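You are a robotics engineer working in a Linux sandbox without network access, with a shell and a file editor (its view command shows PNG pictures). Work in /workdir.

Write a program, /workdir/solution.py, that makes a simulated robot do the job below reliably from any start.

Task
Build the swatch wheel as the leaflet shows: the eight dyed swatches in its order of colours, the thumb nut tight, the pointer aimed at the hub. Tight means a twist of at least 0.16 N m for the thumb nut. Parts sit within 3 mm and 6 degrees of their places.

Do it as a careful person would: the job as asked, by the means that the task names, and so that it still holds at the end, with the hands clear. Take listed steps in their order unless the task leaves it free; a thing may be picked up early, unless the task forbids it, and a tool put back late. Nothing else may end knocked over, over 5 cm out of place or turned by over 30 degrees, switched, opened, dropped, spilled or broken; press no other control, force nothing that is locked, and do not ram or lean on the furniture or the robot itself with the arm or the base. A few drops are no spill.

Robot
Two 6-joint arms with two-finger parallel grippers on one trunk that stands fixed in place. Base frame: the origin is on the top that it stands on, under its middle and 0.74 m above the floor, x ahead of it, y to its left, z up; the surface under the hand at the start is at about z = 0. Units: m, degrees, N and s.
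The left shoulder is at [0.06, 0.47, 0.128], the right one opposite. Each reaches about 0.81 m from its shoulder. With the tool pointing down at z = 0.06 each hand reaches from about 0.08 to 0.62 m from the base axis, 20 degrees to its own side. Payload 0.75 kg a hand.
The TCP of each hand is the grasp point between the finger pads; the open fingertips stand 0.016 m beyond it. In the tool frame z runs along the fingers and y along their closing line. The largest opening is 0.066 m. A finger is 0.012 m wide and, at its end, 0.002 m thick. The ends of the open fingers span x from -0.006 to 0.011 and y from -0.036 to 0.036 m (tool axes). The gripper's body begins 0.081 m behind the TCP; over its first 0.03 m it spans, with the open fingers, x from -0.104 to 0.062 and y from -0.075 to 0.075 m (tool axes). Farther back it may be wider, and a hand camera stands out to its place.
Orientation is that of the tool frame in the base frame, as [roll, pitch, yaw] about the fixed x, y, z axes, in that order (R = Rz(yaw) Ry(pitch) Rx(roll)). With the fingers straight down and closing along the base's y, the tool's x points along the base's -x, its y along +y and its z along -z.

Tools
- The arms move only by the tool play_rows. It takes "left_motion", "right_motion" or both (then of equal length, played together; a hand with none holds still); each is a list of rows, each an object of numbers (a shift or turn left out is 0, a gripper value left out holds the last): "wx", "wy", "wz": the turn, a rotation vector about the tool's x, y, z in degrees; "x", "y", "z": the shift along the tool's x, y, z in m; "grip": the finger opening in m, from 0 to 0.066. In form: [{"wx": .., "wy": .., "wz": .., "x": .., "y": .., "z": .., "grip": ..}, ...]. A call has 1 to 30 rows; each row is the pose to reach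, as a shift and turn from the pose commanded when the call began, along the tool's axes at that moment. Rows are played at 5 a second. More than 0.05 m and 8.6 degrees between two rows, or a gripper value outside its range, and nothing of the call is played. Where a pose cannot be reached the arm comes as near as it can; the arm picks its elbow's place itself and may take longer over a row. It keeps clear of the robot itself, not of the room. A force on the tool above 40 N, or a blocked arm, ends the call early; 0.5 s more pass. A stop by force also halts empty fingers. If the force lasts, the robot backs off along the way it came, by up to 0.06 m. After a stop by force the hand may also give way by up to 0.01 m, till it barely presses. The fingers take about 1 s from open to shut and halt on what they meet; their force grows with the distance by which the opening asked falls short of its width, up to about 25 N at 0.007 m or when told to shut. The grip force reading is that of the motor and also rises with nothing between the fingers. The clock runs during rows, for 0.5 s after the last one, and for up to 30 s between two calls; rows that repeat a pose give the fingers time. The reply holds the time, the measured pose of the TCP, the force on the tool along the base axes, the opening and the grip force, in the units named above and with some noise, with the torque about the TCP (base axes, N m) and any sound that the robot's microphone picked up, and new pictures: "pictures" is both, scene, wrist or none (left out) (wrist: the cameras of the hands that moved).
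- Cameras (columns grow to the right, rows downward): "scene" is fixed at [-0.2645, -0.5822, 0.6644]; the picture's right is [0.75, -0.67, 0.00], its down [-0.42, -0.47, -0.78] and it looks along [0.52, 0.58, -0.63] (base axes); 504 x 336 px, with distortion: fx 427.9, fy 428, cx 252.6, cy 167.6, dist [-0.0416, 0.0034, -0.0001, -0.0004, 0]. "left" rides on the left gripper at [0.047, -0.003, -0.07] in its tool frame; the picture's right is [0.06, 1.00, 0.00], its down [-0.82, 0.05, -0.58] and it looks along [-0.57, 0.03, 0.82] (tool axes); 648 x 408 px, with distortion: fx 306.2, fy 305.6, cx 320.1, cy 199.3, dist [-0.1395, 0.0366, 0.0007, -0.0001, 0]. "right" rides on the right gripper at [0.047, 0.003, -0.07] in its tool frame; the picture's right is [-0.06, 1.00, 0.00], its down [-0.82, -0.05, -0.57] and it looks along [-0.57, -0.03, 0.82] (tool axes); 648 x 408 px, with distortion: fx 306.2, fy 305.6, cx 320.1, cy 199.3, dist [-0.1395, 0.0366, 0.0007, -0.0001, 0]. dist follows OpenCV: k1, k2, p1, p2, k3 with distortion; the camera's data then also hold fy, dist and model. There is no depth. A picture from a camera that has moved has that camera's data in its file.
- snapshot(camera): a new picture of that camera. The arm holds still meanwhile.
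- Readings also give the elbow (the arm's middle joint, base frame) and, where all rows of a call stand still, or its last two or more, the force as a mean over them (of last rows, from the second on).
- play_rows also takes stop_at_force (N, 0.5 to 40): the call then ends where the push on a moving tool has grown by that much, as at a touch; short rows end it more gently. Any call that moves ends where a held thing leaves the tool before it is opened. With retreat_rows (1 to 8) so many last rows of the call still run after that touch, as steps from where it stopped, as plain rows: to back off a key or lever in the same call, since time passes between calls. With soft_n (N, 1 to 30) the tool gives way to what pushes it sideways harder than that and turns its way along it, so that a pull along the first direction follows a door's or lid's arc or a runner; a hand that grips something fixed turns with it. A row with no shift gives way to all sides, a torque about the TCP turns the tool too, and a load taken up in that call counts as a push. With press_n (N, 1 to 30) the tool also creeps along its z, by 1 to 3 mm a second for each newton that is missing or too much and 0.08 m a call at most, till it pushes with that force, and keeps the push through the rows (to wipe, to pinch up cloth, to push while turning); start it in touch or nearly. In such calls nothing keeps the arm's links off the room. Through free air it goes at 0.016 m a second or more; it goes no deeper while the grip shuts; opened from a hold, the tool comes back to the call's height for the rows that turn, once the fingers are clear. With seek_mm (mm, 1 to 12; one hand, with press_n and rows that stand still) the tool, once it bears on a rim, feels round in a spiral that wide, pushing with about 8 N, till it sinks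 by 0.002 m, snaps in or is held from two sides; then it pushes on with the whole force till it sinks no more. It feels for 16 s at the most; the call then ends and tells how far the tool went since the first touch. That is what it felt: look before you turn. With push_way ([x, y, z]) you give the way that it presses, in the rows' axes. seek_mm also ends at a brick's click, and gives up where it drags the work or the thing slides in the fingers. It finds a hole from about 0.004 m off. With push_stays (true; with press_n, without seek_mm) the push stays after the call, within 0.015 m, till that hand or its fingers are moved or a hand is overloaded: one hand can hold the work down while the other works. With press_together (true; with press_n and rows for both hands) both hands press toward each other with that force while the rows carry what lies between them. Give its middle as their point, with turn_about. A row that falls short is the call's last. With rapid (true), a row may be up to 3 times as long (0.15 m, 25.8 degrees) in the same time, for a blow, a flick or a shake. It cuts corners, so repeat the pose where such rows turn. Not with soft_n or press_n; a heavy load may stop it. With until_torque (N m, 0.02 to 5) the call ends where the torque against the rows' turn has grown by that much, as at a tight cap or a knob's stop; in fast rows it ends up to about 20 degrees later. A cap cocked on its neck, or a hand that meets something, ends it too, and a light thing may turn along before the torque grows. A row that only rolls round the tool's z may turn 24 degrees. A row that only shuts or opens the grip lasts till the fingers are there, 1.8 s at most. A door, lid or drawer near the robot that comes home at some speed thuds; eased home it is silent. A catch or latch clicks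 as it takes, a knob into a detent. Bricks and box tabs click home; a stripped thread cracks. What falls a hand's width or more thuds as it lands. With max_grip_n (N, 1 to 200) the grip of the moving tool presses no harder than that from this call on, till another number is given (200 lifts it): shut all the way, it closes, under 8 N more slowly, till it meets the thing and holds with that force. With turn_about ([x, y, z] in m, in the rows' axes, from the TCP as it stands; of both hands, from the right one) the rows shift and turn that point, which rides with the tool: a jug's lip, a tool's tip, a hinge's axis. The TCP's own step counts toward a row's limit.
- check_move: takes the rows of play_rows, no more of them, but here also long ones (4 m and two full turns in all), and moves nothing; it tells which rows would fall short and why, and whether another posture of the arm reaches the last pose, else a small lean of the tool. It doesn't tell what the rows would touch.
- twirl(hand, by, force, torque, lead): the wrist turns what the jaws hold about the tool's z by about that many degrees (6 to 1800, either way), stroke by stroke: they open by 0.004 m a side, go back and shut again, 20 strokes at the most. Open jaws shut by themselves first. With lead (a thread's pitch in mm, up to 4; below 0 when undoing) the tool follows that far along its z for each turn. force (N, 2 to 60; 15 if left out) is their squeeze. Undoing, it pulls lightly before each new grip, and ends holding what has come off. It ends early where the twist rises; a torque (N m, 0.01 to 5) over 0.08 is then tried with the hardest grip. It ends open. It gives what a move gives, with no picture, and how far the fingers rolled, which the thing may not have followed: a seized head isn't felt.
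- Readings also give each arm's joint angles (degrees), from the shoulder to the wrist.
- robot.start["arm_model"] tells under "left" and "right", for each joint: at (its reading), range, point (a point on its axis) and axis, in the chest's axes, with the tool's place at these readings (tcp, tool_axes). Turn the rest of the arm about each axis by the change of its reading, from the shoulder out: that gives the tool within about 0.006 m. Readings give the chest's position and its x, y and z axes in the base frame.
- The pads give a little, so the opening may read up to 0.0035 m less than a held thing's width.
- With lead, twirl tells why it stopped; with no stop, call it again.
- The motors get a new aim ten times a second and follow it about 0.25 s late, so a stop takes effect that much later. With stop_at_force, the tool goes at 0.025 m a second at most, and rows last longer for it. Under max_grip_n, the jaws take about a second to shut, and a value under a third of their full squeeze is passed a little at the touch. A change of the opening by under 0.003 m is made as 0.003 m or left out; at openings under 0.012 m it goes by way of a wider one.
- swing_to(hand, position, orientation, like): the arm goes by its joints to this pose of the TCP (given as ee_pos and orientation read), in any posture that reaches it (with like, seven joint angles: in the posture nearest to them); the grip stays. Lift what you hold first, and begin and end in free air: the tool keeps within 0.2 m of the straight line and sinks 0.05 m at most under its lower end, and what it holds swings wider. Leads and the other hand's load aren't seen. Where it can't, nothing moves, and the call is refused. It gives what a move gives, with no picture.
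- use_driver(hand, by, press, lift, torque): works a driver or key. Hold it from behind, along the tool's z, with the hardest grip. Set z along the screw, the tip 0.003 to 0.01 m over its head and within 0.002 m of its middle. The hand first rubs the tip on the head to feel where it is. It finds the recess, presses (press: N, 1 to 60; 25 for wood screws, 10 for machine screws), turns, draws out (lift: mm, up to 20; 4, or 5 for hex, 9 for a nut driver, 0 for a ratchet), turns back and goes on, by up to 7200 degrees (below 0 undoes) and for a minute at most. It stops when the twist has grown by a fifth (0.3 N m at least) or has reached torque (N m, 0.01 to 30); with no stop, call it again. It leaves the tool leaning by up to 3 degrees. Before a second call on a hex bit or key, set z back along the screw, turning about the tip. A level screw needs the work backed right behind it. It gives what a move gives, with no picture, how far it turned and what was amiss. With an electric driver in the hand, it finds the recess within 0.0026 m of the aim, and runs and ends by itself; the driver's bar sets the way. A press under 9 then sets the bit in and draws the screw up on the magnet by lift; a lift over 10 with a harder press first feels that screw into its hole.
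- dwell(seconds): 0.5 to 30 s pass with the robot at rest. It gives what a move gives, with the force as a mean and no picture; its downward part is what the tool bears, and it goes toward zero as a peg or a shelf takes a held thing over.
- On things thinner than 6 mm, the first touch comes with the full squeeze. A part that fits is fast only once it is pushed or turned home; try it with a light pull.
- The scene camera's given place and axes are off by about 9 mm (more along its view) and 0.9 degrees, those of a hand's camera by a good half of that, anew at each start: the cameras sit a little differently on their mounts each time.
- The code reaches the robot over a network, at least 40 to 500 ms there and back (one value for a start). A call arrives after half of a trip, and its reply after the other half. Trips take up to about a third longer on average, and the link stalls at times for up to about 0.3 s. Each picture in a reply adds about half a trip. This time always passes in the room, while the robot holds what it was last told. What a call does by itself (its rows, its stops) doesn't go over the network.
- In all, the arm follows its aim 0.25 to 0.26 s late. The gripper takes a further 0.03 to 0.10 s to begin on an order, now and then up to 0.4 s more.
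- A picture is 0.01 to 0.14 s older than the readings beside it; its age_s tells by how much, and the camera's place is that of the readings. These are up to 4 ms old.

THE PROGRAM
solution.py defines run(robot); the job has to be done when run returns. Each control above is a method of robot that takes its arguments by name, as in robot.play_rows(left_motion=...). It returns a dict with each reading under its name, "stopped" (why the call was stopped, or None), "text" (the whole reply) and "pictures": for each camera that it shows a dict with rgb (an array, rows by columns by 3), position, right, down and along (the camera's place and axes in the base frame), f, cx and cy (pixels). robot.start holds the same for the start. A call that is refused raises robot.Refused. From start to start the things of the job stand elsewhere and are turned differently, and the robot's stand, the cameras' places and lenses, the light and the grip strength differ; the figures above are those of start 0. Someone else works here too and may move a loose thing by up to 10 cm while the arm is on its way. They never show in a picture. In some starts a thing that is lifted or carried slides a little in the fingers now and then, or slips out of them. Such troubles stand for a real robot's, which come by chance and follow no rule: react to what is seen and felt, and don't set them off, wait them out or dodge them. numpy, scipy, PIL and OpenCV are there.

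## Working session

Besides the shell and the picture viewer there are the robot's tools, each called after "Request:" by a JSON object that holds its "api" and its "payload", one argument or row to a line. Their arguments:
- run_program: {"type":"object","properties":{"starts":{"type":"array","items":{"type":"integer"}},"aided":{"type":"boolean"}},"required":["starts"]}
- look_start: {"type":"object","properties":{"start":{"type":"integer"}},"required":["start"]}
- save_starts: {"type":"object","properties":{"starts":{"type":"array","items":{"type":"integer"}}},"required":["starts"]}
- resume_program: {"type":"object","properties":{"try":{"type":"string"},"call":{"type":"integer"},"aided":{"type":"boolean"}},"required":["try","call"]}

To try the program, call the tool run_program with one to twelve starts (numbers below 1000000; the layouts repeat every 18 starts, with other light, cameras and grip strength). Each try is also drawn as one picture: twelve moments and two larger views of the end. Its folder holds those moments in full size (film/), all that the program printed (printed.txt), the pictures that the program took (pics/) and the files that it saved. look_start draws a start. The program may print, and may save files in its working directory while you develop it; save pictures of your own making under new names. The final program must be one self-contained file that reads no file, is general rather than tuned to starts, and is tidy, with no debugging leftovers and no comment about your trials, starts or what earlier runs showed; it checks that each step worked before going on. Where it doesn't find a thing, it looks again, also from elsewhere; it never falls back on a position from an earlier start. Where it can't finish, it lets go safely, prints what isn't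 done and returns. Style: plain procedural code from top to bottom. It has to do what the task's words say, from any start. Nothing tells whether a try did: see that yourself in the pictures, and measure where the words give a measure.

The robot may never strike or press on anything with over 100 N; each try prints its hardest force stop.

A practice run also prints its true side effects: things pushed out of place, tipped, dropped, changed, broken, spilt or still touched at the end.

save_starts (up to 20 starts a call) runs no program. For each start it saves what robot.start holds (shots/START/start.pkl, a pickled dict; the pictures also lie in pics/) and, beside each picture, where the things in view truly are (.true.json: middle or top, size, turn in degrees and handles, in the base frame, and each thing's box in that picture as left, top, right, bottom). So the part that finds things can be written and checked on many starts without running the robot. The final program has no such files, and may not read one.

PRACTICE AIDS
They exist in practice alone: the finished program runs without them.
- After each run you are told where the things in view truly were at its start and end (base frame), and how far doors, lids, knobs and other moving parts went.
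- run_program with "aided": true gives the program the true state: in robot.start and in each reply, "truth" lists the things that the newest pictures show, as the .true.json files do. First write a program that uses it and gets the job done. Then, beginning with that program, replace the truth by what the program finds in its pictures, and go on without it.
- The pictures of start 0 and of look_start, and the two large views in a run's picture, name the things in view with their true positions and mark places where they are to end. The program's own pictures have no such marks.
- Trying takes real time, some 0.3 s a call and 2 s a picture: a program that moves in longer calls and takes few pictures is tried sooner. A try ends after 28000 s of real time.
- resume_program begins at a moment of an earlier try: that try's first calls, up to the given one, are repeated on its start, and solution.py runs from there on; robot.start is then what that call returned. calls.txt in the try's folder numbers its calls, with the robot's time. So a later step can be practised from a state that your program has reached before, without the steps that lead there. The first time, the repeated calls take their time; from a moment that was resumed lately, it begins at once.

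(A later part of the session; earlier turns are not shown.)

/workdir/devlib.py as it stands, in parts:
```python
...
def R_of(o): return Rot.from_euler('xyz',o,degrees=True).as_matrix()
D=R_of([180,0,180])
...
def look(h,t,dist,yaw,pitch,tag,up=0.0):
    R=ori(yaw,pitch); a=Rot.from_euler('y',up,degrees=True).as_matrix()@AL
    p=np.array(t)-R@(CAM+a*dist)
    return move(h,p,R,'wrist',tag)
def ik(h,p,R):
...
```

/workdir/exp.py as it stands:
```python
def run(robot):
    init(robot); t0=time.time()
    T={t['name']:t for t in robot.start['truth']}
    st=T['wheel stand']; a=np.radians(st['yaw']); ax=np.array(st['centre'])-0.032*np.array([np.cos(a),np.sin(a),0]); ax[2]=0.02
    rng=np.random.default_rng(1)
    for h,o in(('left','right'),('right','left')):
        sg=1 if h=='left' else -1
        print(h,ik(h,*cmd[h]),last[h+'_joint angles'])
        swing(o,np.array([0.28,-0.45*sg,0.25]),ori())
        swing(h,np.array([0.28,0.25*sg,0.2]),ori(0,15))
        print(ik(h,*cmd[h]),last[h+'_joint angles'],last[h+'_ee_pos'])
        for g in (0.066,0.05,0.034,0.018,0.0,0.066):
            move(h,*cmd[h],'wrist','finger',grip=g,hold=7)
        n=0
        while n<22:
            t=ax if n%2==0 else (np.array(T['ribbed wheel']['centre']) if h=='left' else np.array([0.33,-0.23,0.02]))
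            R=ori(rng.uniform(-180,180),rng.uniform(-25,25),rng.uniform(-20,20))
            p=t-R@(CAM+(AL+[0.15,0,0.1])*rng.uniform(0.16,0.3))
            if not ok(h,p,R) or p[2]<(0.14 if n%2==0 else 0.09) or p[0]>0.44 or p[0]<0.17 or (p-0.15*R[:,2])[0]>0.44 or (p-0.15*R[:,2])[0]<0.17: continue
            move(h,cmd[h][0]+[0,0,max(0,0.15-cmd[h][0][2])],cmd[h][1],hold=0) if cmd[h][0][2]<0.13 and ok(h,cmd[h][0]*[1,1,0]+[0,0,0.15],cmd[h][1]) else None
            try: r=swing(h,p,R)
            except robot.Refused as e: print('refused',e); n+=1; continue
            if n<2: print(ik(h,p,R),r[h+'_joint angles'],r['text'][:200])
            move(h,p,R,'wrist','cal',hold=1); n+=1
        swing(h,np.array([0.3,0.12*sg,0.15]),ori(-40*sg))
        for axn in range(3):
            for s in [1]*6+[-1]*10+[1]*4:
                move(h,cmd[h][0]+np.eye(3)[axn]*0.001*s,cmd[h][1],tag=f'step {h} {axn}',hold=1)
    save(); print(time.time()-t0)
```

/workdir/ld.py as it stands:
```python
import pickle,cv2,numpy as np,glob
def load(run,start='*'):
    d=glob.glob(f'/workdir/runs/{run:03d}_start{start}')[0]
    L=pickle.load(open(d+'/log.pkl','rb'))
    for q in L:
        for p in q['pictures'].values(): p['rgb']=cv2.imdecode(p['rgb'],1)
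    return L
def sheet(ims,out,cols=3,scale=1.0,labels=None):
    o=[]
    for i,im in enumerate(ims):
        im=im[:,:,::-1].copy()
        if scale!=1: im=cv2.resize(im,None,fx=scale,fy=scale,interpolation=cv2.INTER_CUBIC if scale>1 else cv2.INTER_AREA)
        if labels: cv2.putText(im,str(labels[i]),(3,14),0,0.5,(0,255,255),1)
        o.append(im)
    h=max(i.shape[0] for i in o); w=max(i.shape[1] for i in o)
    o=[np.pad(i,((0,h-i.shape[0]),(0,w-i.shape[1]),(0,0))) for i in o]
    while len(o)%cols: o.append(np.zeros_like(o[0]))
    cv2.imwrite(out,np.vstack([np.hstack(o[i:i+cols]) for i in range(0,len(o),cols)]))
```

View /workdir/tmp/a.png

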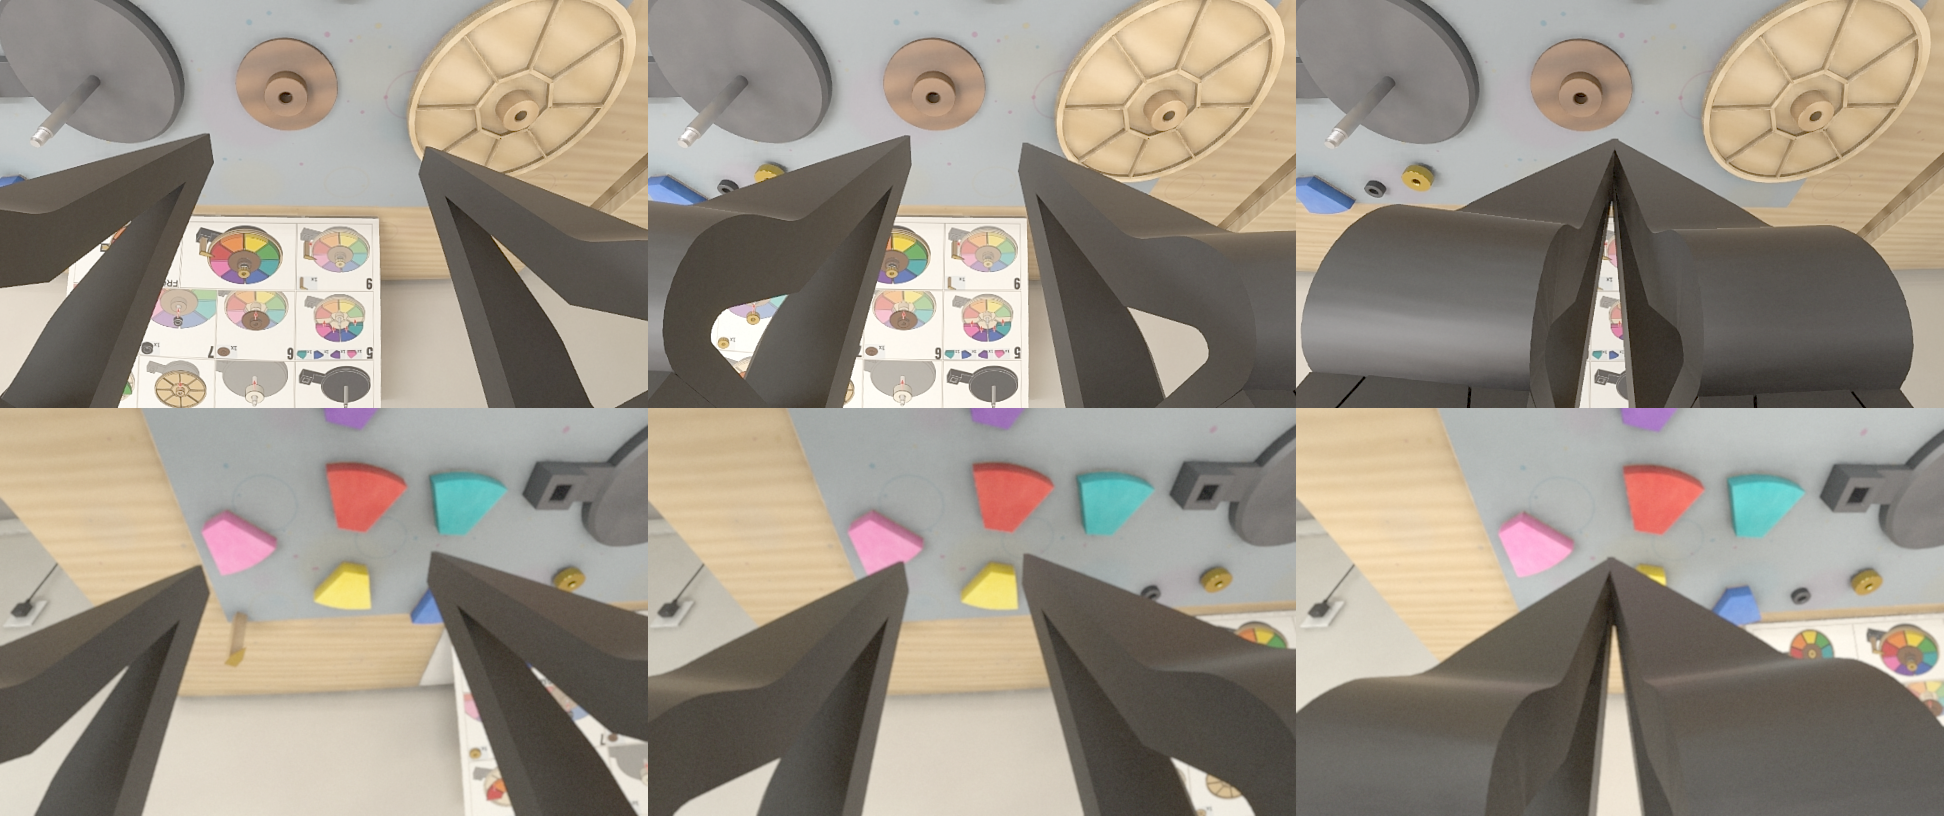

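```bash
cd /workdir; cat >> ld.py <<'E'
def plot(series,w=260,h=190,title=''):
    im=np.full((h,w,3),255,'u1'); X=np.concatenate([s[0] for s in series]); Y=np.concatenate([s[1] for s in series])
    x0,x1,y0,y1=X.min(),X.max()+1e-9,Y.min(),Y.max()+1e-9
    f=lambda x,y:np.c_[8+(x-x0)/(x1-x0)*(w-16),h-16-(y-y0)/(y1-y0)*(h-32)].astype('i4')
    if y0<0<y1: cv2.polylines(im,[f(np.array([x0,x1]),np.zeros(2))],False,(180,180,180))
    for s,c in zip(series,[(200,0,0),(0,0,220),(0,150,0),(0,0,0),(200,0,200),(0,150,150)]*5):
        P=f(np.asarray(s[0]),np.asarray(s[1]))
        if len(s)>2: cv2.polylines(im,[P],False,c)
        for p in P: cv2.circle(im,tuple(map(int,p)),2,c,-1)
    cv2.putText(im,f'{title} y {y0:.2f}..{y1:.2f}',(2,11),0,0.4,(0,0,0)); cv2.putText(im,f'x {x0:.2f}..{x1:.2f}',(2,h-3),0,0.4,(0,0,0))
    cv2.rectangle(im,(0,0),(w-1,h-1),(0,0,0)); return im
E
python3 - <<'E'
from ld import *
from devlib import *
rows=[[],[],[],[]]
LL=[load(5,s) for s in range(3)]
for k,h in enumerate(('left','right')):
    S=[[] for j in range(6)]
    for s,L in enumerate(LL):
        if s==0:
            Q=[q for q in L if q['tag'].startswith(f'step {h}')]
            c=np.array([ik(h,*q['cmd'][h]) for q in Q]); p=np.array([ik(h,np.array(q[h+'_ee_pos']),R_of(q[h+'_orientation'])) for q in Q])
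            for j in range(6): rows[k].append(plot([(np.arange(60),c[:,j],1),(np.arange(60),p[:,j],1)]))
        Q=[q for q in L if q['tag']=='cal' and h in q['pictures']]
        c=np.array([ik(h,*q['cmd'][h]) for q in Q]); p=np.array([np.delete(q[h+'_joint angles'],2) for q in Q])
        for j in range(6): S[j].append((np.clip(np.diff(c[:,j]),-30,30),(p-c)[1:,j]))
    rows[2+k]=[plot(s) for s in S]
sheet(sum(rows,[]),'tmp/a.png',6)
print([round(b['time']-a['time'],1) for a,b in zip(L[:40],L[1:])])
E
```

```text
[1.4, 2.2, 2.1, 2.5, 2.4, 2.4, 2.4, 3.5, 1.5, 1.0, 1.8, 1.0, 2.3, 1.0, 4.5, 1.0, 1.0, 1.7, 0.9, 1.6, 1.0, 1.0, 2.5, 1.0, 2.8, 1.0, 2.8, 1.0, 1.8, 1.0, 0.8, 2.1, 1.0, 2.3, 1.0, 1.3, 1.0, 1.8, 1.0, 1.8]
```

View /workdir/tmp/a.png

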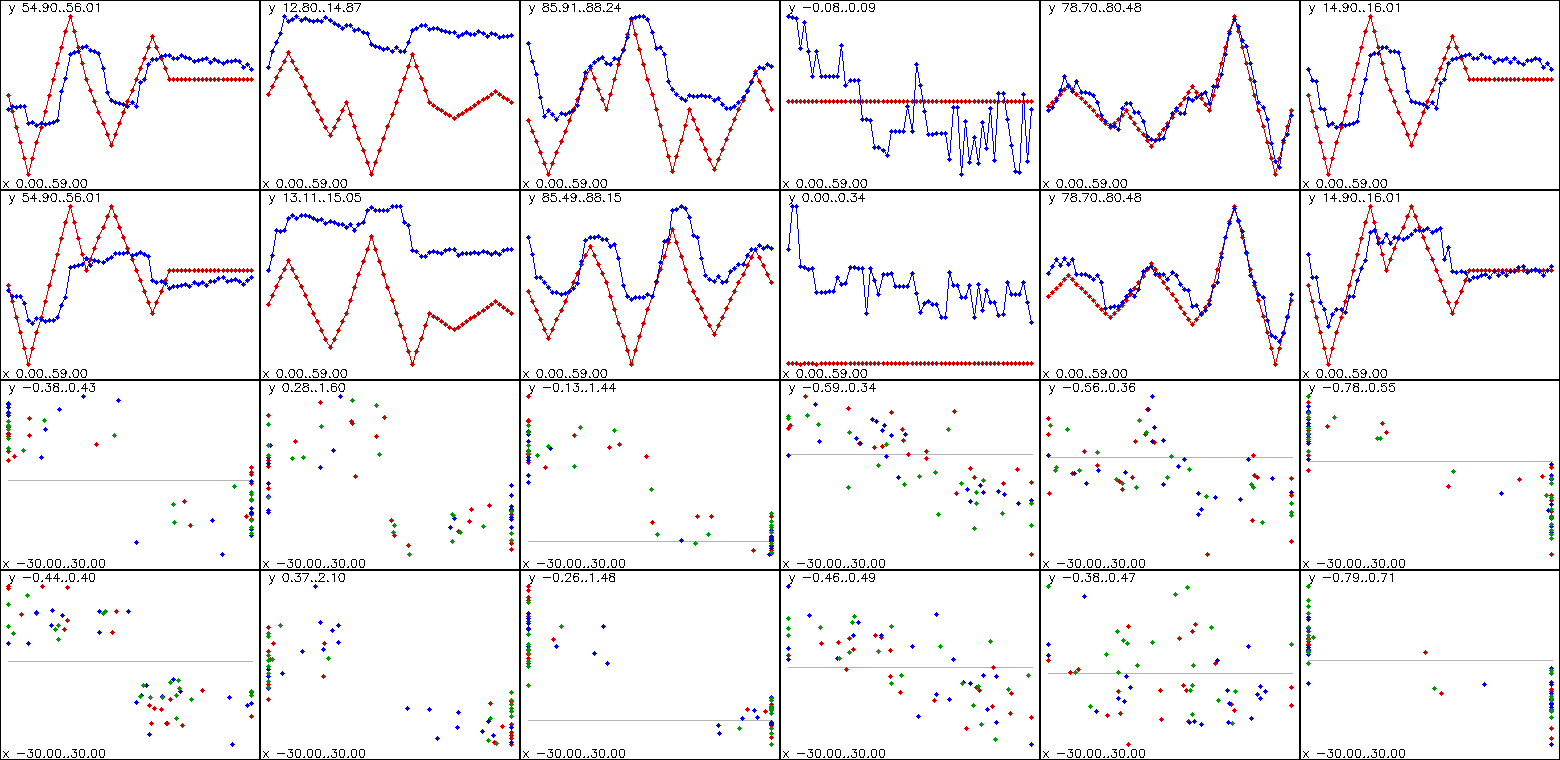

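```bash
cd /workdir
python3 - <<'E'
from ld import *
L=load(4)
def crop(i,x,y,w=130,h=100,g=1):
    im=list(L[i]['pictures'].values())[0]['rgb'][y:y+h,x:x+w]
    return cv2.resize((255*(im/255.)**g).astype('u1'),(520,400),interpolation=cv2.INTER_CUBIC)
sheet([crop(18,240,50),crop(19,120,30),crop(19,240,50),crop(20,250,0),crop(20,255,85),crop(4,280,120,91,70),crop(44,265,80,g=.6),crop(43,250,75,g=.6),crop(39,260,85,104,80)],'tmp/a.png',3)
E
```

```text
(no output)
```

View /workdir/tmp/a.png

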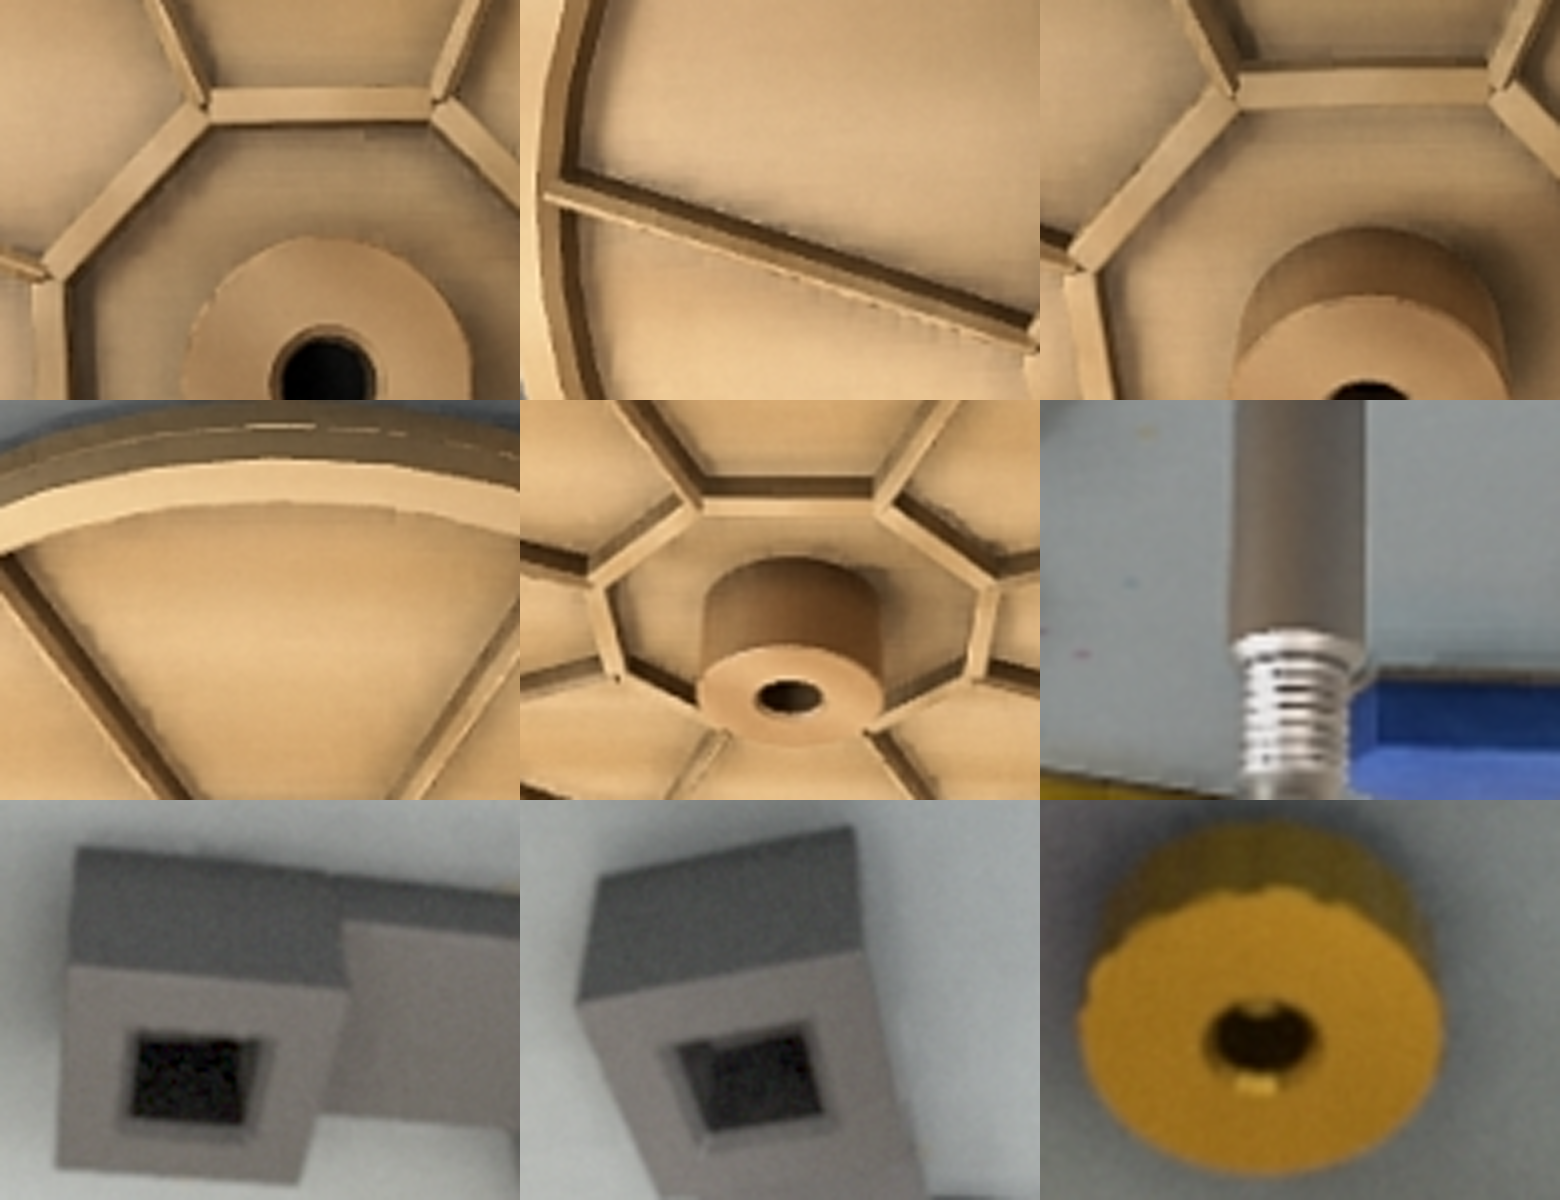

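```bash
cd /workdir; cat > fing.py <<'E'
from ld import *
from devlib import *
from scipy.optimize import least_squares
import pickle
np.set_printoptions(precision=4,suppress=True,linewidth=200)
def rays(p,uv):
    K=np.array([[p['f'],0,p['cx']],[0,p['fy'],p['cy']],[0,0,1]])
    n=cv2.undistortPointsIter(np.array(uv,'f8').reshape(-1,1,2),K,np.array(p['dist']),None,None,(3,40,1e-9)).reshape(-1,2)
    return np.c_[n,np.ones(len(n))]
def mount(q,h):
    p=q['pictures'][h]; R=R_of(q[h+'_orientation']); C=np.c_[p['right'],p['down'],p['along']]
    return R.T@C, R.T@(p['position']-np.array(q[h+'_ee_pos']))
if __name__=='__main__':
    for s in range(3):
        L=load(5,s)
        for h in('left','right'):
            M=[mount(q,h) for q in L if h in q['pictures']]
            print(s,h,np.mean([m[1] for m in M],0),np.std([m[1] for m in M],0),Rot.from_matrix([m[0] for m in M]).mean().as_euler('xyz',degrees=True),{k:v for k,v in L[0]['pictures'][h].items() if k in('f','fy','cx','cy','dist')})
    L=load(5,0); F=[q for q in L if q['tag']=='finger']
    ims=[]
    for i in (0,2,4):
        im=F[i]['pictures']['left']['rgb']; x=[170,220,280][i//2]
        im=(255*(im/255.)**0.5).astype('u1')
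        ims.append(cv2.resize(im[120:190,x:x+70],None,fx=7,fy=7,interpolation=cv2.INTER_CUBIC))
    sheet(ims,'tmp/a.png',3)
E
python3 fing.py; python3 - <<'E'
import pickle
for i in range(3,18,2):
    s=pickle.load(open(f'/workdir/shots/{i}/start.pkl','rb')); p=s['pictures']['left']; print(p['f'],p['fy'],p['cx'],p['cy'],p['dist'],s['pictures']['scene']['f'])
E
```

```text
0 left [ 0.0472 -0.0028 -0.0699] [0.0002 0.0002 0.0001] [-35.1059  -0.0162  86.5595] {'f': 306.2, 'cx': 320.1, 'cy': 199.3, 'fy': 305.6, 'dist': array([-0.1395,  0.0366,  0.0007, -0.0001,  0.    ])}
0 right [ 0.0473  0.0028 -0.07  ] [0.0002 0.0003 0.0002] [-35.0996  -0.0091  93.4007] {'f': 306.2, 'cx': 320.1, 'cy': 199.3, 'fy': 305.6, 'dist': array([-0.1395,  0.0366,  0.0007, -0.0001,  0.    ])}
1 left [ 0.0473 -0.0028 -0.0698] [0.0002 0.0002 0.0002] [-35.0985   0.0061  86.5136] {'f': 306.2, 'cx': 320.1, 'cy': 199.3, 'fy': 305.6, 'dist': array([-0.1395,  0.0366,  0.0007, -0.0001,  0.    ])}
1 right [ 0.0472  0.0029 -0.0699] [0.0002 0.0003 0.0001] [-35.091    0.0024  93.3858] {'f': 306.2, 'cx': 320.1, 'cy': 199.3, 'fy': 305.6, 'dist': array([-0.1395,  0.0366,  0.0007, -0.0001,  0.    ])}
2 left [ 0.0473 -0.0029 -0.0698] [0.0002 0.0001 0.0002] [-35.1116   0.0261  86.6288] {'f': 306.2, 'cx': 320.1, 'cy': 199.3, 'fy': 305.6, 'dist': array([-0.1395,  0.0366,  0.0007, -0.0001,  0.    ])}
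2 right [ 0.0472  0.0029 -0.0699] [0.0003 0.0003 0.0002] [-35.0991   0.0058  93.493 ] {'f': 306.2, 'cx': 320.1, 'cy': 199.3, 'fy': 305.6, 'dist': array([-0.1395,  0.0366,  0.0007, -0.0001,  0.    ])}
306.2 305.6 320.1 199.3 [-1.395e-01  3.660e-02  7.000e-04 -1.000e-04  0.000e+00] 427.9
306.2 305.6 320.1 199.3 [-1.395e-01  3.660e-02  7.000e-04 -1.000e-04  0.000e+00] 427.9
306.2 305.6 320.1 199.3 [-1.395e-01  3.660e-02  7.000e-04 -1.000e-04  0.000e+00] 427.9
306.2 305.6 320.1 199.3 [-1.395e-01  3.660e-02  7.000e-04 -1.000e-04  0.000e+00] 427.9
306.2 305.6 320.1 199.3 [-1.395e-01  3.660e-02  7.000e-04 -1.000e-04  0.000e+00] 376.0
306.2 305.6 320.1 199.3 [-1.395e-01  3.660e-02  7.000e-04 -1.000e-04  0.000e+00] 427.9
306.2 305.6 320.1 199.3 [-1.395e-01  3.660e-02  7.000e-04 -1.000e-04  0.000e+00] 333.9
306.2 305.6 320.1 199.3 [-1.395e-01  3.660e-02  7.000e-04 -1.000e-04  0.000e+00] 379.8
```

View /workdir/tmp/a.png

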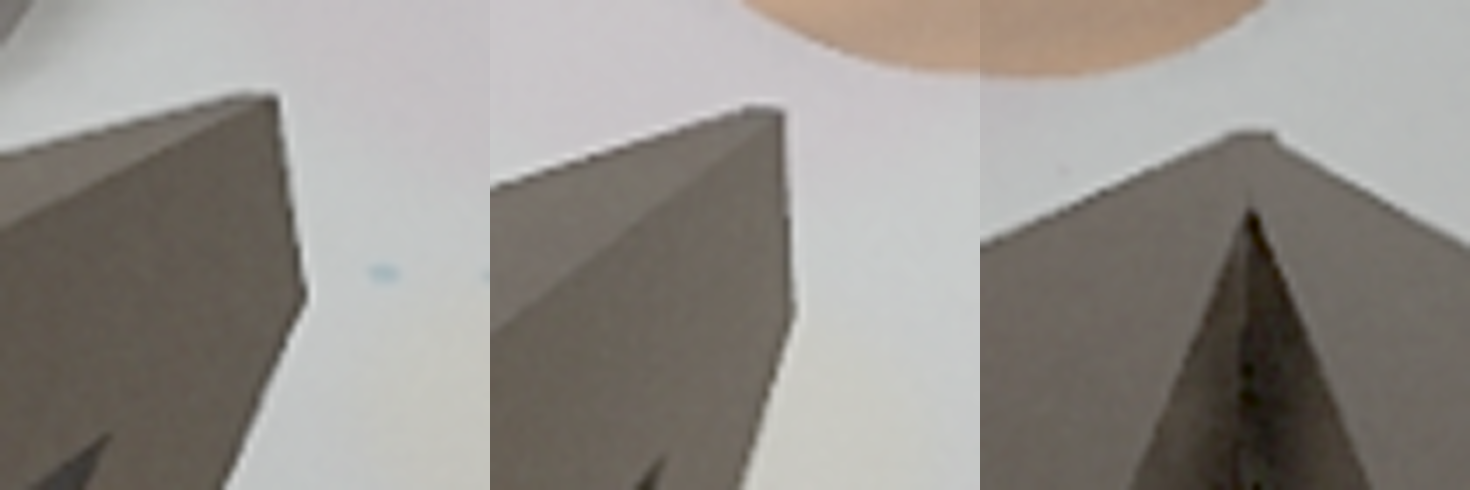

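```bash
mkdir -p /workdir/src; cd /workdir; cat > src/a_geo.py <<'E'
import cv2
import numpy as np
from scipy.optimize import least_squares
from scipy.spatial import ConvexHull
from scipy.spatial.transform import Rotation

# ---------------------------------------------------------------- poses (4 x 4, metres, radians)

DEG = np.pi / 180
UP = np.array([0.0, 0.0, 1.0])


def pose(place=(0, 0, 0), axes=None):
    T = np.eye(4)
    T[:3, 3] = place
    if axes is not None:
        T[:3, :3] = axes
    return T


def turn(vector):
    return cv2.Rodrigues(np.asarray(vector, float))[0]


def turn_of(axes):
    return Rotation.from_matrix(axes[:3, :3]).as_rotvec()


def flat(x, y, z, yaw=0.0):
    return pose((x, y, z), turn((0, 0, yaw)))


def inv(T):
    return pose(-T[:3, :3].T @ T[:3, 3], T[:3, :3].T)


def carry(T, points):
    return np.asarray(points) @ T[:3, :3].T + T[:3, 3]


def nudge(T, step):
    """Shifts a pose by step[:3] and turns it about its own origin by step[3:], in outer axes."""
    return pose(T[:3, 3] + step[:3], turn(step[3:]) @ T[:3, :3])


def offset(T, origin):
    """The step that nudges origin to T."""
    return np.r_[T[:3, 3] - origin[:3, 3], turn_of(T[:3, :3] @ origin[:3, :3].T)]


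def yaw_of(T):
    return np.arctan2(T[1, 0], T[0, 0])


def tilt_of(T):
    return np.arccos(np.clip(T[2, 2], -1, 1))


def wrap(angle, period=2 * np.pi):
    return (angle + period / 2) % period - period / 2


def norm(v):
    return np.linalg.norm(v, axis=-1)


def unit(v):
    return v / (norm(v)[..., None] + 1e-12)


def heading(angle):
    return np.stack([np.cos(angle), np.sin(angle), np.zeros_like(angle)], -1)


E
cat > src/c_edge.py <<'E'
# ---------------------------------------------------------------- fitting shapes to pictures

def project(view, points):
    """Pixels of points that are given in the camera's axes."""
    k1, k2, p1, p2, k3 = view['dist']
    z = np.maximum(points[..., 2], 1e-3)
    x, y = points[..., 0] / z, points[..., 1] / z
    r2 = np.minimum(x * x + y * y, 3.0)
    k = 1 + r2 * (k1 + r2 * (k2 + r2 * k3))
    return np.stack([(x * k + 2 * p1 * x * y + p2 * (r2 + 2 * x * x)) * view['f'] + view['cx'],
                     (y * k + 2 * p2 * x * y + p1 * (r2 + 2 * y * y)) * view['fy'] + view['cy']], -1)


def rays(view, pixels):
    """Directions in the base frame in which pixels look."""
    lens = np.array([[view['f'], 0, view['cx']], [0, view['fy'], view['cy']], [0, 0, 1]])
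    xy = cv2.undistortPoints(np.asarray(pixels, float).reshape(-1, 1, 2), lens, view['dist'])[:, 0]
    return np.c_[xy, np.ones(len(xy))] @ view['camera'][:3, :3].T


def on_level(view, pixels, z):
    way, eye = rays(view, pixels), view['camera'][:3, 3]
    return eye + way * ((z - eye[2]) / np.minimum(way[:, 2], -1e-3))[:, None]


def inside(view, pixels, margin=3):
    rows, columns = view['rgb'].shape[:2]
    return ((pixels > margin) & (pixels < (columns - 1 - margin, rows - 1 - margin))).all(-1)


def sample(image, pixels):
    grid = np.asarray(pixels, np.float32)
    out = cv2.remap(image, grid.reshape(len(grid), -1, 2), None, cv2.INTER_LINEAR,
                    borderMode=cv2.BORDER_REPLICATE)
    return out.reshape(grid.shape[:-1] + image.shape[2:])


def hidden(points, eye, planes, grow):
    """Which points have a convex solid, grown by that much, between them and the eye."""
    depth = points @ planes[:, :3].T + planes[:, 3] - grow
    rate = (eye - points) @ planes[:, :3].T
    t = -depth / np.where(np.abs(rate) < 1e-12, 1e-12, rate)
    enter = np.where(rate < 0, t, 0).max(1)
    leave = np.where(rate >= 0, t, 1).min(1)
    return np.maximum(enter, 0) < np.minimum(leave, 1)


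def in_sight(view, points, others):
    """Which points (base frame) lie in the picture and behind neither a finger nor one of the others."""
    local = carry(inv(view['camera']), points)
    seen = (local[:, 2] > 0.02) & inside(view, project(view, local))
    for shape, T, grow in view['blinds'] + [(shape, T, 0.001) for shape, T in others]:
        back = inv(T)
        eye, near = carry(back, view['camera'][:3, 3]), carry(back, points)
        for planes in shape['solids']:
            seen[seen] = ~hidden(near[seen], eye, planes, grow)
    return seen


def visible_edges(view, shape, T, others):
    """Rows of (point, tangent, way into the face that is seen, number of that face, row in the shape)."""
    rows = shape['edges']
    eye = carry(inv(T), view['camera'][:3, 3])
    point, tangent, left, right = rows[:, 0:3], rows[:, 3:6], rows[:, 6:9], rows[:, 9:12]
    sight = unit(eye - point)
    on_left, on_right = (sight * left).sum(1), (sight * right).sum(1)
    smooth = rows[:, 14] > 0
    take_left = np.where(smooth, on_left > 0, on_left > 0.12)
    use = np.where(smooth, on_left * on_right < 0, take_left | (on_right > 0.12))
    use &= np.abs((sight * tangent).sum(1)) < 0.95
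    for planes in shape['solids']:
        use[use] = ~hidden(point[use], eye, planes, -0.0003)
    use[use] = in_sight(view, carry(T, point[use]), others)
    inward = np.where(take_left[:, None], np.cross(left, tangent), np.cross(tangent, right))
    face = np.where(take_left, rows[:, 12], rows[:, 13])
    return np.c_[point, tangent, inward, face, np.arange(len(rows))][use & (face >= 0)]


def edge_pixels(view, edges, T):
    """Where the edges fall in the picture, and their normals there, pointing away from the face."""
    M = inv(view['camera']) @ T
    at = project(view, carry(M, edges[:, :3]))
    along = unit(project(view, carry(M, edges[:, :3] + 1e-4 * edges[:, 3:6])) - at)
    normal = along[:, ::-1] * (1, -1)
    into = project(view, carry(M, edges[:, :3] + 1e-4 * edges[:, 6:9])) - at
    return at, normal * np.where((normal * into).sum(1) > 0, -1, 1)[:, None]


def match_edges(view, edges, T, reach):
    """Seeks each edge within reach pixels, where the colour of its face ends. Gives pixel, normal, contrast."""
    at, normal = edge_pixels(view, edges, T)
    steps = np.arange(-reach - 3, reach + 3.01, 0.5)
    line = at[:, None] + steps[:, None] * normal[:, None]
    side = (normal[:, ::-1] * (1, -1))[:, None]
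    colour = (sample(view['soft'], line + side) + sample(view['soft'], line) + sample(view['soft'], line - side)) / 3
    within = sample(view['soft'], at - normal * min(2 + reach / 3, 5))
    own = np.zeros_like(within)
    for face in np.unique(edges[:, 9]):
        own[edges[:, 9] == face] = np.median(within[edges[:, 9] == face], 0)
    change = colour[:, 4:] - colour[:, :-4]
    strength = norm(change)
    leaving = norm(colour[:, 8:] - own[:, None]) - norm(colour[:, :-8] - own[:, None]) > 0
    middle, before, after = strength[:, 2:-2], strength[:, 1:-3], strength[:, 3:-1]
    steps = steps[4:-4]
    score = np.sqrt(middle) * (leaving & (middle >= before) & (middle >= after)) * np.exp(-(steps / reach) ** 2)
    best, row = score.argmax(1), np.arange(len(at))
    a, b, c = before[row, best], middle[row, best], after[row, best]
    shift = steps[best] + 0.5 * np.clip(0.5 * (a - c) / np.minimum(a - 2 * b + c, -1e-6), -0.5, 0.5)
    return at + shift[:, None] * normal, normal, np.where(score[row, best] > 0, b, 0)


def edge_errors(view, points, T, pixels, normal):
    """Distances in pixels from the points to their edges, and how these change with a nudge of T."""
    back = inv(view['camera'])
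    world = carry(T, points)
    local = carry(back, world)
    at = project(view, local)
    slope = np.stack([((project(view, local + 1e-5 * axis) - at) * normal).sum(1) / 1e-5
                      for axis in back[:3, :3].T], 1)
    return ((at - pixels) * normal).sum(1), np.c_[slope, np.cross(world - T[:3, 3], slope)]


E
cat > shape0.py <<'E'
exec(open('/workdir/src/a_geo.py').read())
def circle(r, x=0.0, n=48):
    return heading(np.arange(n) * 2 * np.pi / n)[:, :2] * r + (x, 0)
def box(x0, x1, half):
    return np.array([(x0, -half), (x1, -half), (x1, half), (x0, half)])
def wedge(inner, outer, gap, shift=0.0):
    half = np.pi / 8
    corner = inner * np.tan(half) - gap / np.cos(half)
    end = half - np.arcsin(gap / outer)
    return np.r_[[(inner, -corner)], heading(np.linspace(-end, end, 9))[:, :2] * outer, [(inner, corner)]] - (shift, 0)
def hull(points):
    return np.unique(ConvexHull(points).equations.round(7), axis=0)
def spread(a, b, step=0.003):
    n = max(1, round(float(norm(b - a)) / step))
    return a + (b - a) * ((np.arange(n) + 0.5) / n)[:, None]
def edge_rows(a, b, left, right, left_face, right_face, smooth=0, step=0.003):
    points = spread(np.asarray(a, float), np.asarray(b, float), step)
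    return np.c_[points, np.tile(np.r_[unit(np.subtract(b, a)), left, right, left_face, right_face, smooth], (len(points), 1))]
def prism(outline, z0, z1, top, side, foot=True, step=0.003):
    ways = unit(np.roll(outline, -1, 0) - outline)
    out = np.c_[ways[:, 1], -ways[:, 0], np.zeros(len(ways))]
    rows = []
    for i, (a, b) in enumerate(zip(outline, np.roll(outline, -1, 0))):
        rows.append(edge_rows((*a, z1), (*b, z1), UP, out[i], top, side, step=step))
        if side >= 0:
            rows.append(edge_rows((*a, z0), (*a, z1), out[i - 1], out[i], side, side, out[i] @ out[i - 1] > 0.95, step))
            if foot: rows.append(edge_rows((*b, z0), (*a, z0), -UP, out[i], side, side, step=step))
    return np.vstack(rows)
def hole(outline, z, top, step=0.003):
    return prism(outline[::-1], z, z, top, -1, step=step)
def block(outline, z0, z1):
    return hull([(*p, z) for p in outline for z in (z0, z1)])
DIM=dict(st_r=70,st_h=12,so_x0=106,so_x1=134,so_w=14,so_h=30,so_hole=8,so_x=120,arm_h=8,ax_r=5,ax_h=81,th_r=4,th_h=97,
 co_r=20,co_h=20,co_b=6,wh_r=98,wh_h=11,wh_ri=92,wh_oo=34,wh_oi=31,wh_rib=1,wh_hub=16,wh_top=25,wh_b=6,wh_fl=6,
 sw_i=35,sw_o=90,sw_g=2,sw_h=18,cv_r=43,cv_h=4,cv_hub=17,cv_top=18,cv_b=6,sp_r=11,sp_h=10,sp_b=6,nu_r=15.7,nu_h=17,nu_b=5,
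 po_w=6,po_h=65,bl_top=67,bl_w=7,bl_x1=7,bl_x0=-7,bl_tip=-36,bl_tw=0.4)
def shapes(D):
    globals().update({k:v*1e-3 for k,v in D.items()})
    S={}
    def mk(name,E,B): S[name]=dict(edges=np.vstack(E),solids=[block(*b) for b in B])
    def ring(name,r,h,b): mk(name,[prism(circle(r),0,h,0,1),hole(circle(b,n=24),h,0)],[(circle(r),0,h)])
    mk('stand',[prism(circle(st_r,n=96),0,st_h,0,1),prism(box(so_x0,so_x1,so_w),0,so_h,2,3),hole(box(so_x-so_hole,so_x+so_hole,so_hole),so_h,2),
       prism(circle(ax_r,n=32),st_h+0.01,ax_h,-1,4)[:,:],prism(circle(th_r,n=32),ax_h,th_h,5,-1),
       edge_rows((0.072,-so_w,arm_h),(so_x0,-so_w,arm_h),UP,(0,-1,0),6,3),edge_rows((so_x0,so_w,arm_h),(0.072,so_w,arm_h),UP,(0,1,0),6,3)],
       [(circle(st_r),0,st_h),(box(so_x0,so_x1,so_w),0,so_h),(box(0,so_x1,so_w),0,arm_h),(circle(ax_r,n=12),0,ax_h),(circle(th_r,n=12),0,th_h)])
    e=S['stand']['edges']; S['stand']['edges']=e[~((e[:,13]==4)&(e[:,14]==0))]
    ring('collar',co_r,co_h,co_b); ring('spacer',sp_r,sp_h,sp_b); ring('nut',nu_r,nu_h,nu_b)
    mk('cover',[prism(circle(cv_r,n=72),0,cv_h,0,1),prism(circle(cv_hub),cv_h,cv_top,2,3),hole(circle(cv_b,n=24),cv_top,2)],[(circle(cv_r),0,cv_h),(circle(cv_hub),0,cv_top)])
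    pk=wedge(wh_oo,wh_ri,wh_rib)
    mk('wheel',[prism(circle(wh_r,n=96),0,wh_h,0,1),prism(circle(wh_hub),wh_fl,wh_top,2,3),hole(circle(wh_b,n=24),wh_top,2),
       hole(circle(wh_oi/np.cos(np.pi/8),n=8)@turn((0,0,np.pi/8))[:2,:2],wh_h,0,0.005)]+[hole(pk@turn((0,0,k*np.pi/4))[:2,:2],wh_h,0,0.005) for k in range(8)],
       [(circle(wh_r),0,wh_fl),(circle(wh_hub),0,wh_top)])
    w=wedge(sw_i,sw_o,sw_g,0.0625); mk('swatch',[prism(w,0,sw_h,0,1)],[(w,0,sw_h)])
    bl=np.array([(bl_x1,-bl_w),(bl_x1,bl_w),(bl_x0,bl_w),(bl_tip,bl_tw),(bl_tip,-bl_tw),(bl_x0,-bl_w)])
    mk('pointer',[prism(box(-po_w,po_w,po_w),0,po_h,-1,1,step=.002),prism(bl,po_h,bl_top,0,-1,step=.002)],[(box(-po_w,po_w,po_w),0,po_h),(bl,po_h,bl_top)])
    return S
E
cat > ba0.py <<'E'
from ld import *
import sys,json,os
exec(open('shape0.py').read()); exec(open('src/c_edge.py').read())
np.set_printoptions(precision=2,suppress=True,linewidth=200)
R_of=lambda o:Rotation.from_euler('xyz',o,degrees=True).as_matrix()
KIND={'wheel stand':'stand','bearing collar':'collar','ribbed wheel':'wheel','hub cover':'cover','hub spacer':'spacer','pointer post':'pointer','thumb nut':'nut'}
def truth_pose(t):
    n=t['name']; k='swatch' if n.endswith('swatch') else KIND.get(n)
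    if k is None or t['tilt']>1: return None
    a=t['yaw']*DEG; c=np.array(t['centre'])+heading(a)*{'stand':-0.032,'pointer':0.0145}.get(k,0)
    return k,flat(c[0],c[1],t['foot_top_z'][0],a)
FING=dict(solids=[hull([(x,y,z) for z,xs,ys in((0.016,(-.006,.006),(0,.002)),(-0.03,(-.012,.024),(0,.026)),(-0.08,(-.02,.04),(0,.05))) for x in xs for y in ys])])
def mkview(q,h):
    p=q['pictures'][h]; v=dict(p); U,_,V=np.linalg.svd(np.c_[p['right'],p['down'],p['along']])
    v['camera']=pose(p['position'],U@V); v['read']=v['camera'].copy(); v['soft']=cv2.GaussianBlur(p['rgb'].astype('f4'),(0,0),0.7)
    v['tool']=pose(q[h+'_ee_pos'],R_of(q[h+'_orientation'])); v['gap']=q[h+'_finger_gap']; v['q']=np.delete(q[h+'_joint angles'],2); v['hand']=h
    d=((v['soft'].max(2)<62)*1).astype('u1'); n,lab=cv2.connectedComponents(cv2.morphologyEx(d,cv2.MORPH_OPEN,np.ones((5,5))))
    setblinds(v); return v
def setblinds(v):
    t=v['camera']@inv(v['read'])@v['tool']
    v['blinds']=[(FING,t@pose((0,s*v['gap']/2,0),np.diag([1,s,1])),0.004) for s in(1,-1)]
def draw(v,W,S,sc=1):
    im=cv2.resize((255*(v['rgb']/255.)**.8).astype('u1'),None,fx=sc,fy=sc,interpolation=cv2.INTER_CUBIC)
    for n,(k,T) in W.items():
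        e=visible_edges(v,S[k],T,[(S[a],b) for m,(a,b) in W.items() if m!=n])
        if len(e):
            for p in edge_pixels(v,e,T)[0]: im[int(round((p[1]+.5)*sc-.5)),int(round((p[0]+.5)*sc-.5))]=(0,255,0) if k!='swatch' else (255,255,255)
    return im
def coarse(v,W,S):
    g=cv2.GaussianBlur(v['soft'],(0,0),1.5); gx=cv2.Sobel(g,-1,1,0)/8; gy=cv2.Sobel(g,-1,0,1)/8
    A=[];N=[]
    for n,(k,T) in W.items():
        e=visible_edges(v,S[k],T,[])
        if len(e): a,b=edge_pixels(v,e[::3],T); A.append(a); N.append(b)
    if not A: return
    A=np.vstack(A);N=np.vstack(N); c=np.array([v['cx'],v['cy']])
    O=[np.minimum(norm(gx*np.cos(t)+gy*np.sin(t)),6)-0.5*np.minimum(norm(gx*np.sin(t)-gy*np.cos(t)),6) for t in np.arange(8)*np.pi/8]
    O=np.pad(np.array(O),((0,0),(120,120),(120,120))); b=np.round(np.arctan2(N[:,1],N[:,0])/(np.pi/8)).astype(int)%8
    best=(-1e9,)
    for r in np.arange(-6,7,1.5)*DEG:
      for s in(0.94,0.97,1,1.03,1.06):
        P=np.round((A-c)@turn((0,0,r))[:2,:2].T*s+c).astype(int)+120; sc=0
        for (x,y),k in zip(P,b):
            if 50<=x<O.shape[2]-51 and 50<=y<O.shape[1]-51: sc=sc+O[k,y-50:y+51:2,x-50:x+51:2]
        i=np.unravel_index(sc.argmax(),sc.shape)
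        if sc[i]>best[0]: best=(sc[i],r,s,i[1]*2-50,i[0]*2-50)
    _,r,s,dx,dy=best
    v['camera']=v['camera']@pose((0,0,(s-1)*0.2),turn((dy/306,-dx/306,-r))); setblinds(v)
def obs(v,W,S,reach):
    out=[]
    for n,(k,T) in W.items():
        e=visible_edges(v,S[k],T,[(S[a],b) for m,(a,b) in W.items() if m!=n and norm(b[:3,3]-T[:3,3])<0.25])
        if len(e)<15 or norm(T[:3,3]-v['camera'][:3,3])>0.45: continue
        px,nr,c=match_edges(v,e,T,reach); ok=c>6
        out.append((n,e[ok],px[ok],nr[ok],np.minimum(c[ok]/25,1)*np.where(S[k]['edges'][e[ok,10].astype(int),2]<1e-4,0.3,1)))
    return out
def camfit(v,W,S,reaches=(10,8,6,4,3,2)):
    for reach in reaches:
        ob=obs(v,W,S,reach)
        for it in range(3):
            P=np.diag(1/np.array([.01]*3+[.06]*3)**2); H=P.copy(); g=P@offset(v['camera'],v['read']); R=[]
            for n,e,px,nr,w in ob:
                r,J=edge_errors(v,e[:,:3],W[n][1],px,nr); J=-np.c_[J[:,:3],np.cross(carry(W[n][1],e[:,:3])-v['camera'][:3,3],J[:,:3])]
                w=w/(1+(r/(reach/4))**2); H+=J.T@(J*w[:,None]); g+=J.T@(r*w); R.append(r)
            v['camera']=nudge(v['camera'],-np.linalg.solve(H,g))
        setblinds(v)
    v['H']=H; R=np.concatenate(R) if R else np.zeros(1)+9; v['good']=(np.abs(R)<1).mean(); v['n']=len(R)
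if __name__=='__main__':
    S=shapes(DIM); DATA=[]
    for run,s in((4,0),(5,0),(5,1),(5,2)):
        L=load(run,s); W={}
        for q in L:
            for t in q.get('truth') or []:
                if truth_pose(t): W[t['name']]=truth_pose(t)
        V=[]
        for q in L[1:]:
            for h in q['pictures']:
                if q['tag']=='finger': continue
                v=mkview(q,h); coarse(v,W,S); camfit(v,W,S); v['tag']=q['tag']; V.append(v); del v['soft']
        print(run,s,[f"{v['good']:.2f}" for v in V]); DATA.append((W,V))
    pickle.dump(DATA,open('tmp/ba0.pkl','wb'))
    W,V=DATA[0]; sheet([draw(V[i],W,S,2)[:500,300:1000] for i in(1,3,7,16,18,23)],'tmp/a.png',2)
E
time python3 ba0.py
```

```text
4 0 ['0.81', '0.75', '0.81', '0.82', '0.68', '0.74', '0.72', '0.66', '0.74', '0.70', '0.80', '0.93', '0.72', '0.66', '0.66', '0.62', '0.65', '0.55', '0.75', '0.68', '0.79', '0.89', '0.65', '0.87', '0.68', '0.66', '0.64', '0.78', '0.86', '0.88', '0.75', '0.84', '0.79', '0.74', '0.79']
5 0 ['0.74', '0.76', '0.87', '0.65', '0.83', '0.70', '0.83', '0.82', '0.82', '0.66', '0.61', '0.66', '0.81', '0.79', '0.82', '0.87', '0.77', '0.91', '0.82', '0.70', '0.88', '0.73', '0.79', '0.66', '0.78', '0.70', '0.69', '0.72', '0.82', '0.78', '0.79', '0.74', '0.75', '0.80', '0.77', '0.70', '0.80', '0.75', '0.80', '0.77', '0.84', '0.68', '0.78', '0.67']
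5 1 ['0.75', '0.59', '0.86', '0.69', '0.83', '0.64', '0.82', '0.76', '0.85', '0.82', '0.81', '0.68', '0.80', '0.59', '0.80', '0.86', '0.81', '0.75', '0.82', '0.90', '0.80', '0.78', '0.70', '0.74', '0.71', '0.84', '0.86', '0.62', '0.82', '0.60', '0.80', '0.77', '0.60', '0.81', '0.79', '0.78', '0.76', '0.74', '0.66', '0.64', '0.75', '0.71', '0.62', '0.80']
5 2 ['0.76', '0.76', '0.87', '0.46', '0.85', '0.46', '0.71', '0.86', '0.73', '0.65', '0.77', '0.66', '0.81', '0.60', '0.83', '0.87', '0.80', '0.74', '0.75', '0.62', '0.85', '0.49', '0.83', '0.73', '0.81', '0.68', '0.60', '0.78', '0.75', '0.91', '0.85', '0.81', '0.65', '0.98', '0.62', '0.68', '0.64', '0.63', '0.66', '0.72', '0.85', '0.95', '0.82', '0.75']
real	0m53.125s
user	0m50.631s
sys	0m2.620s
```

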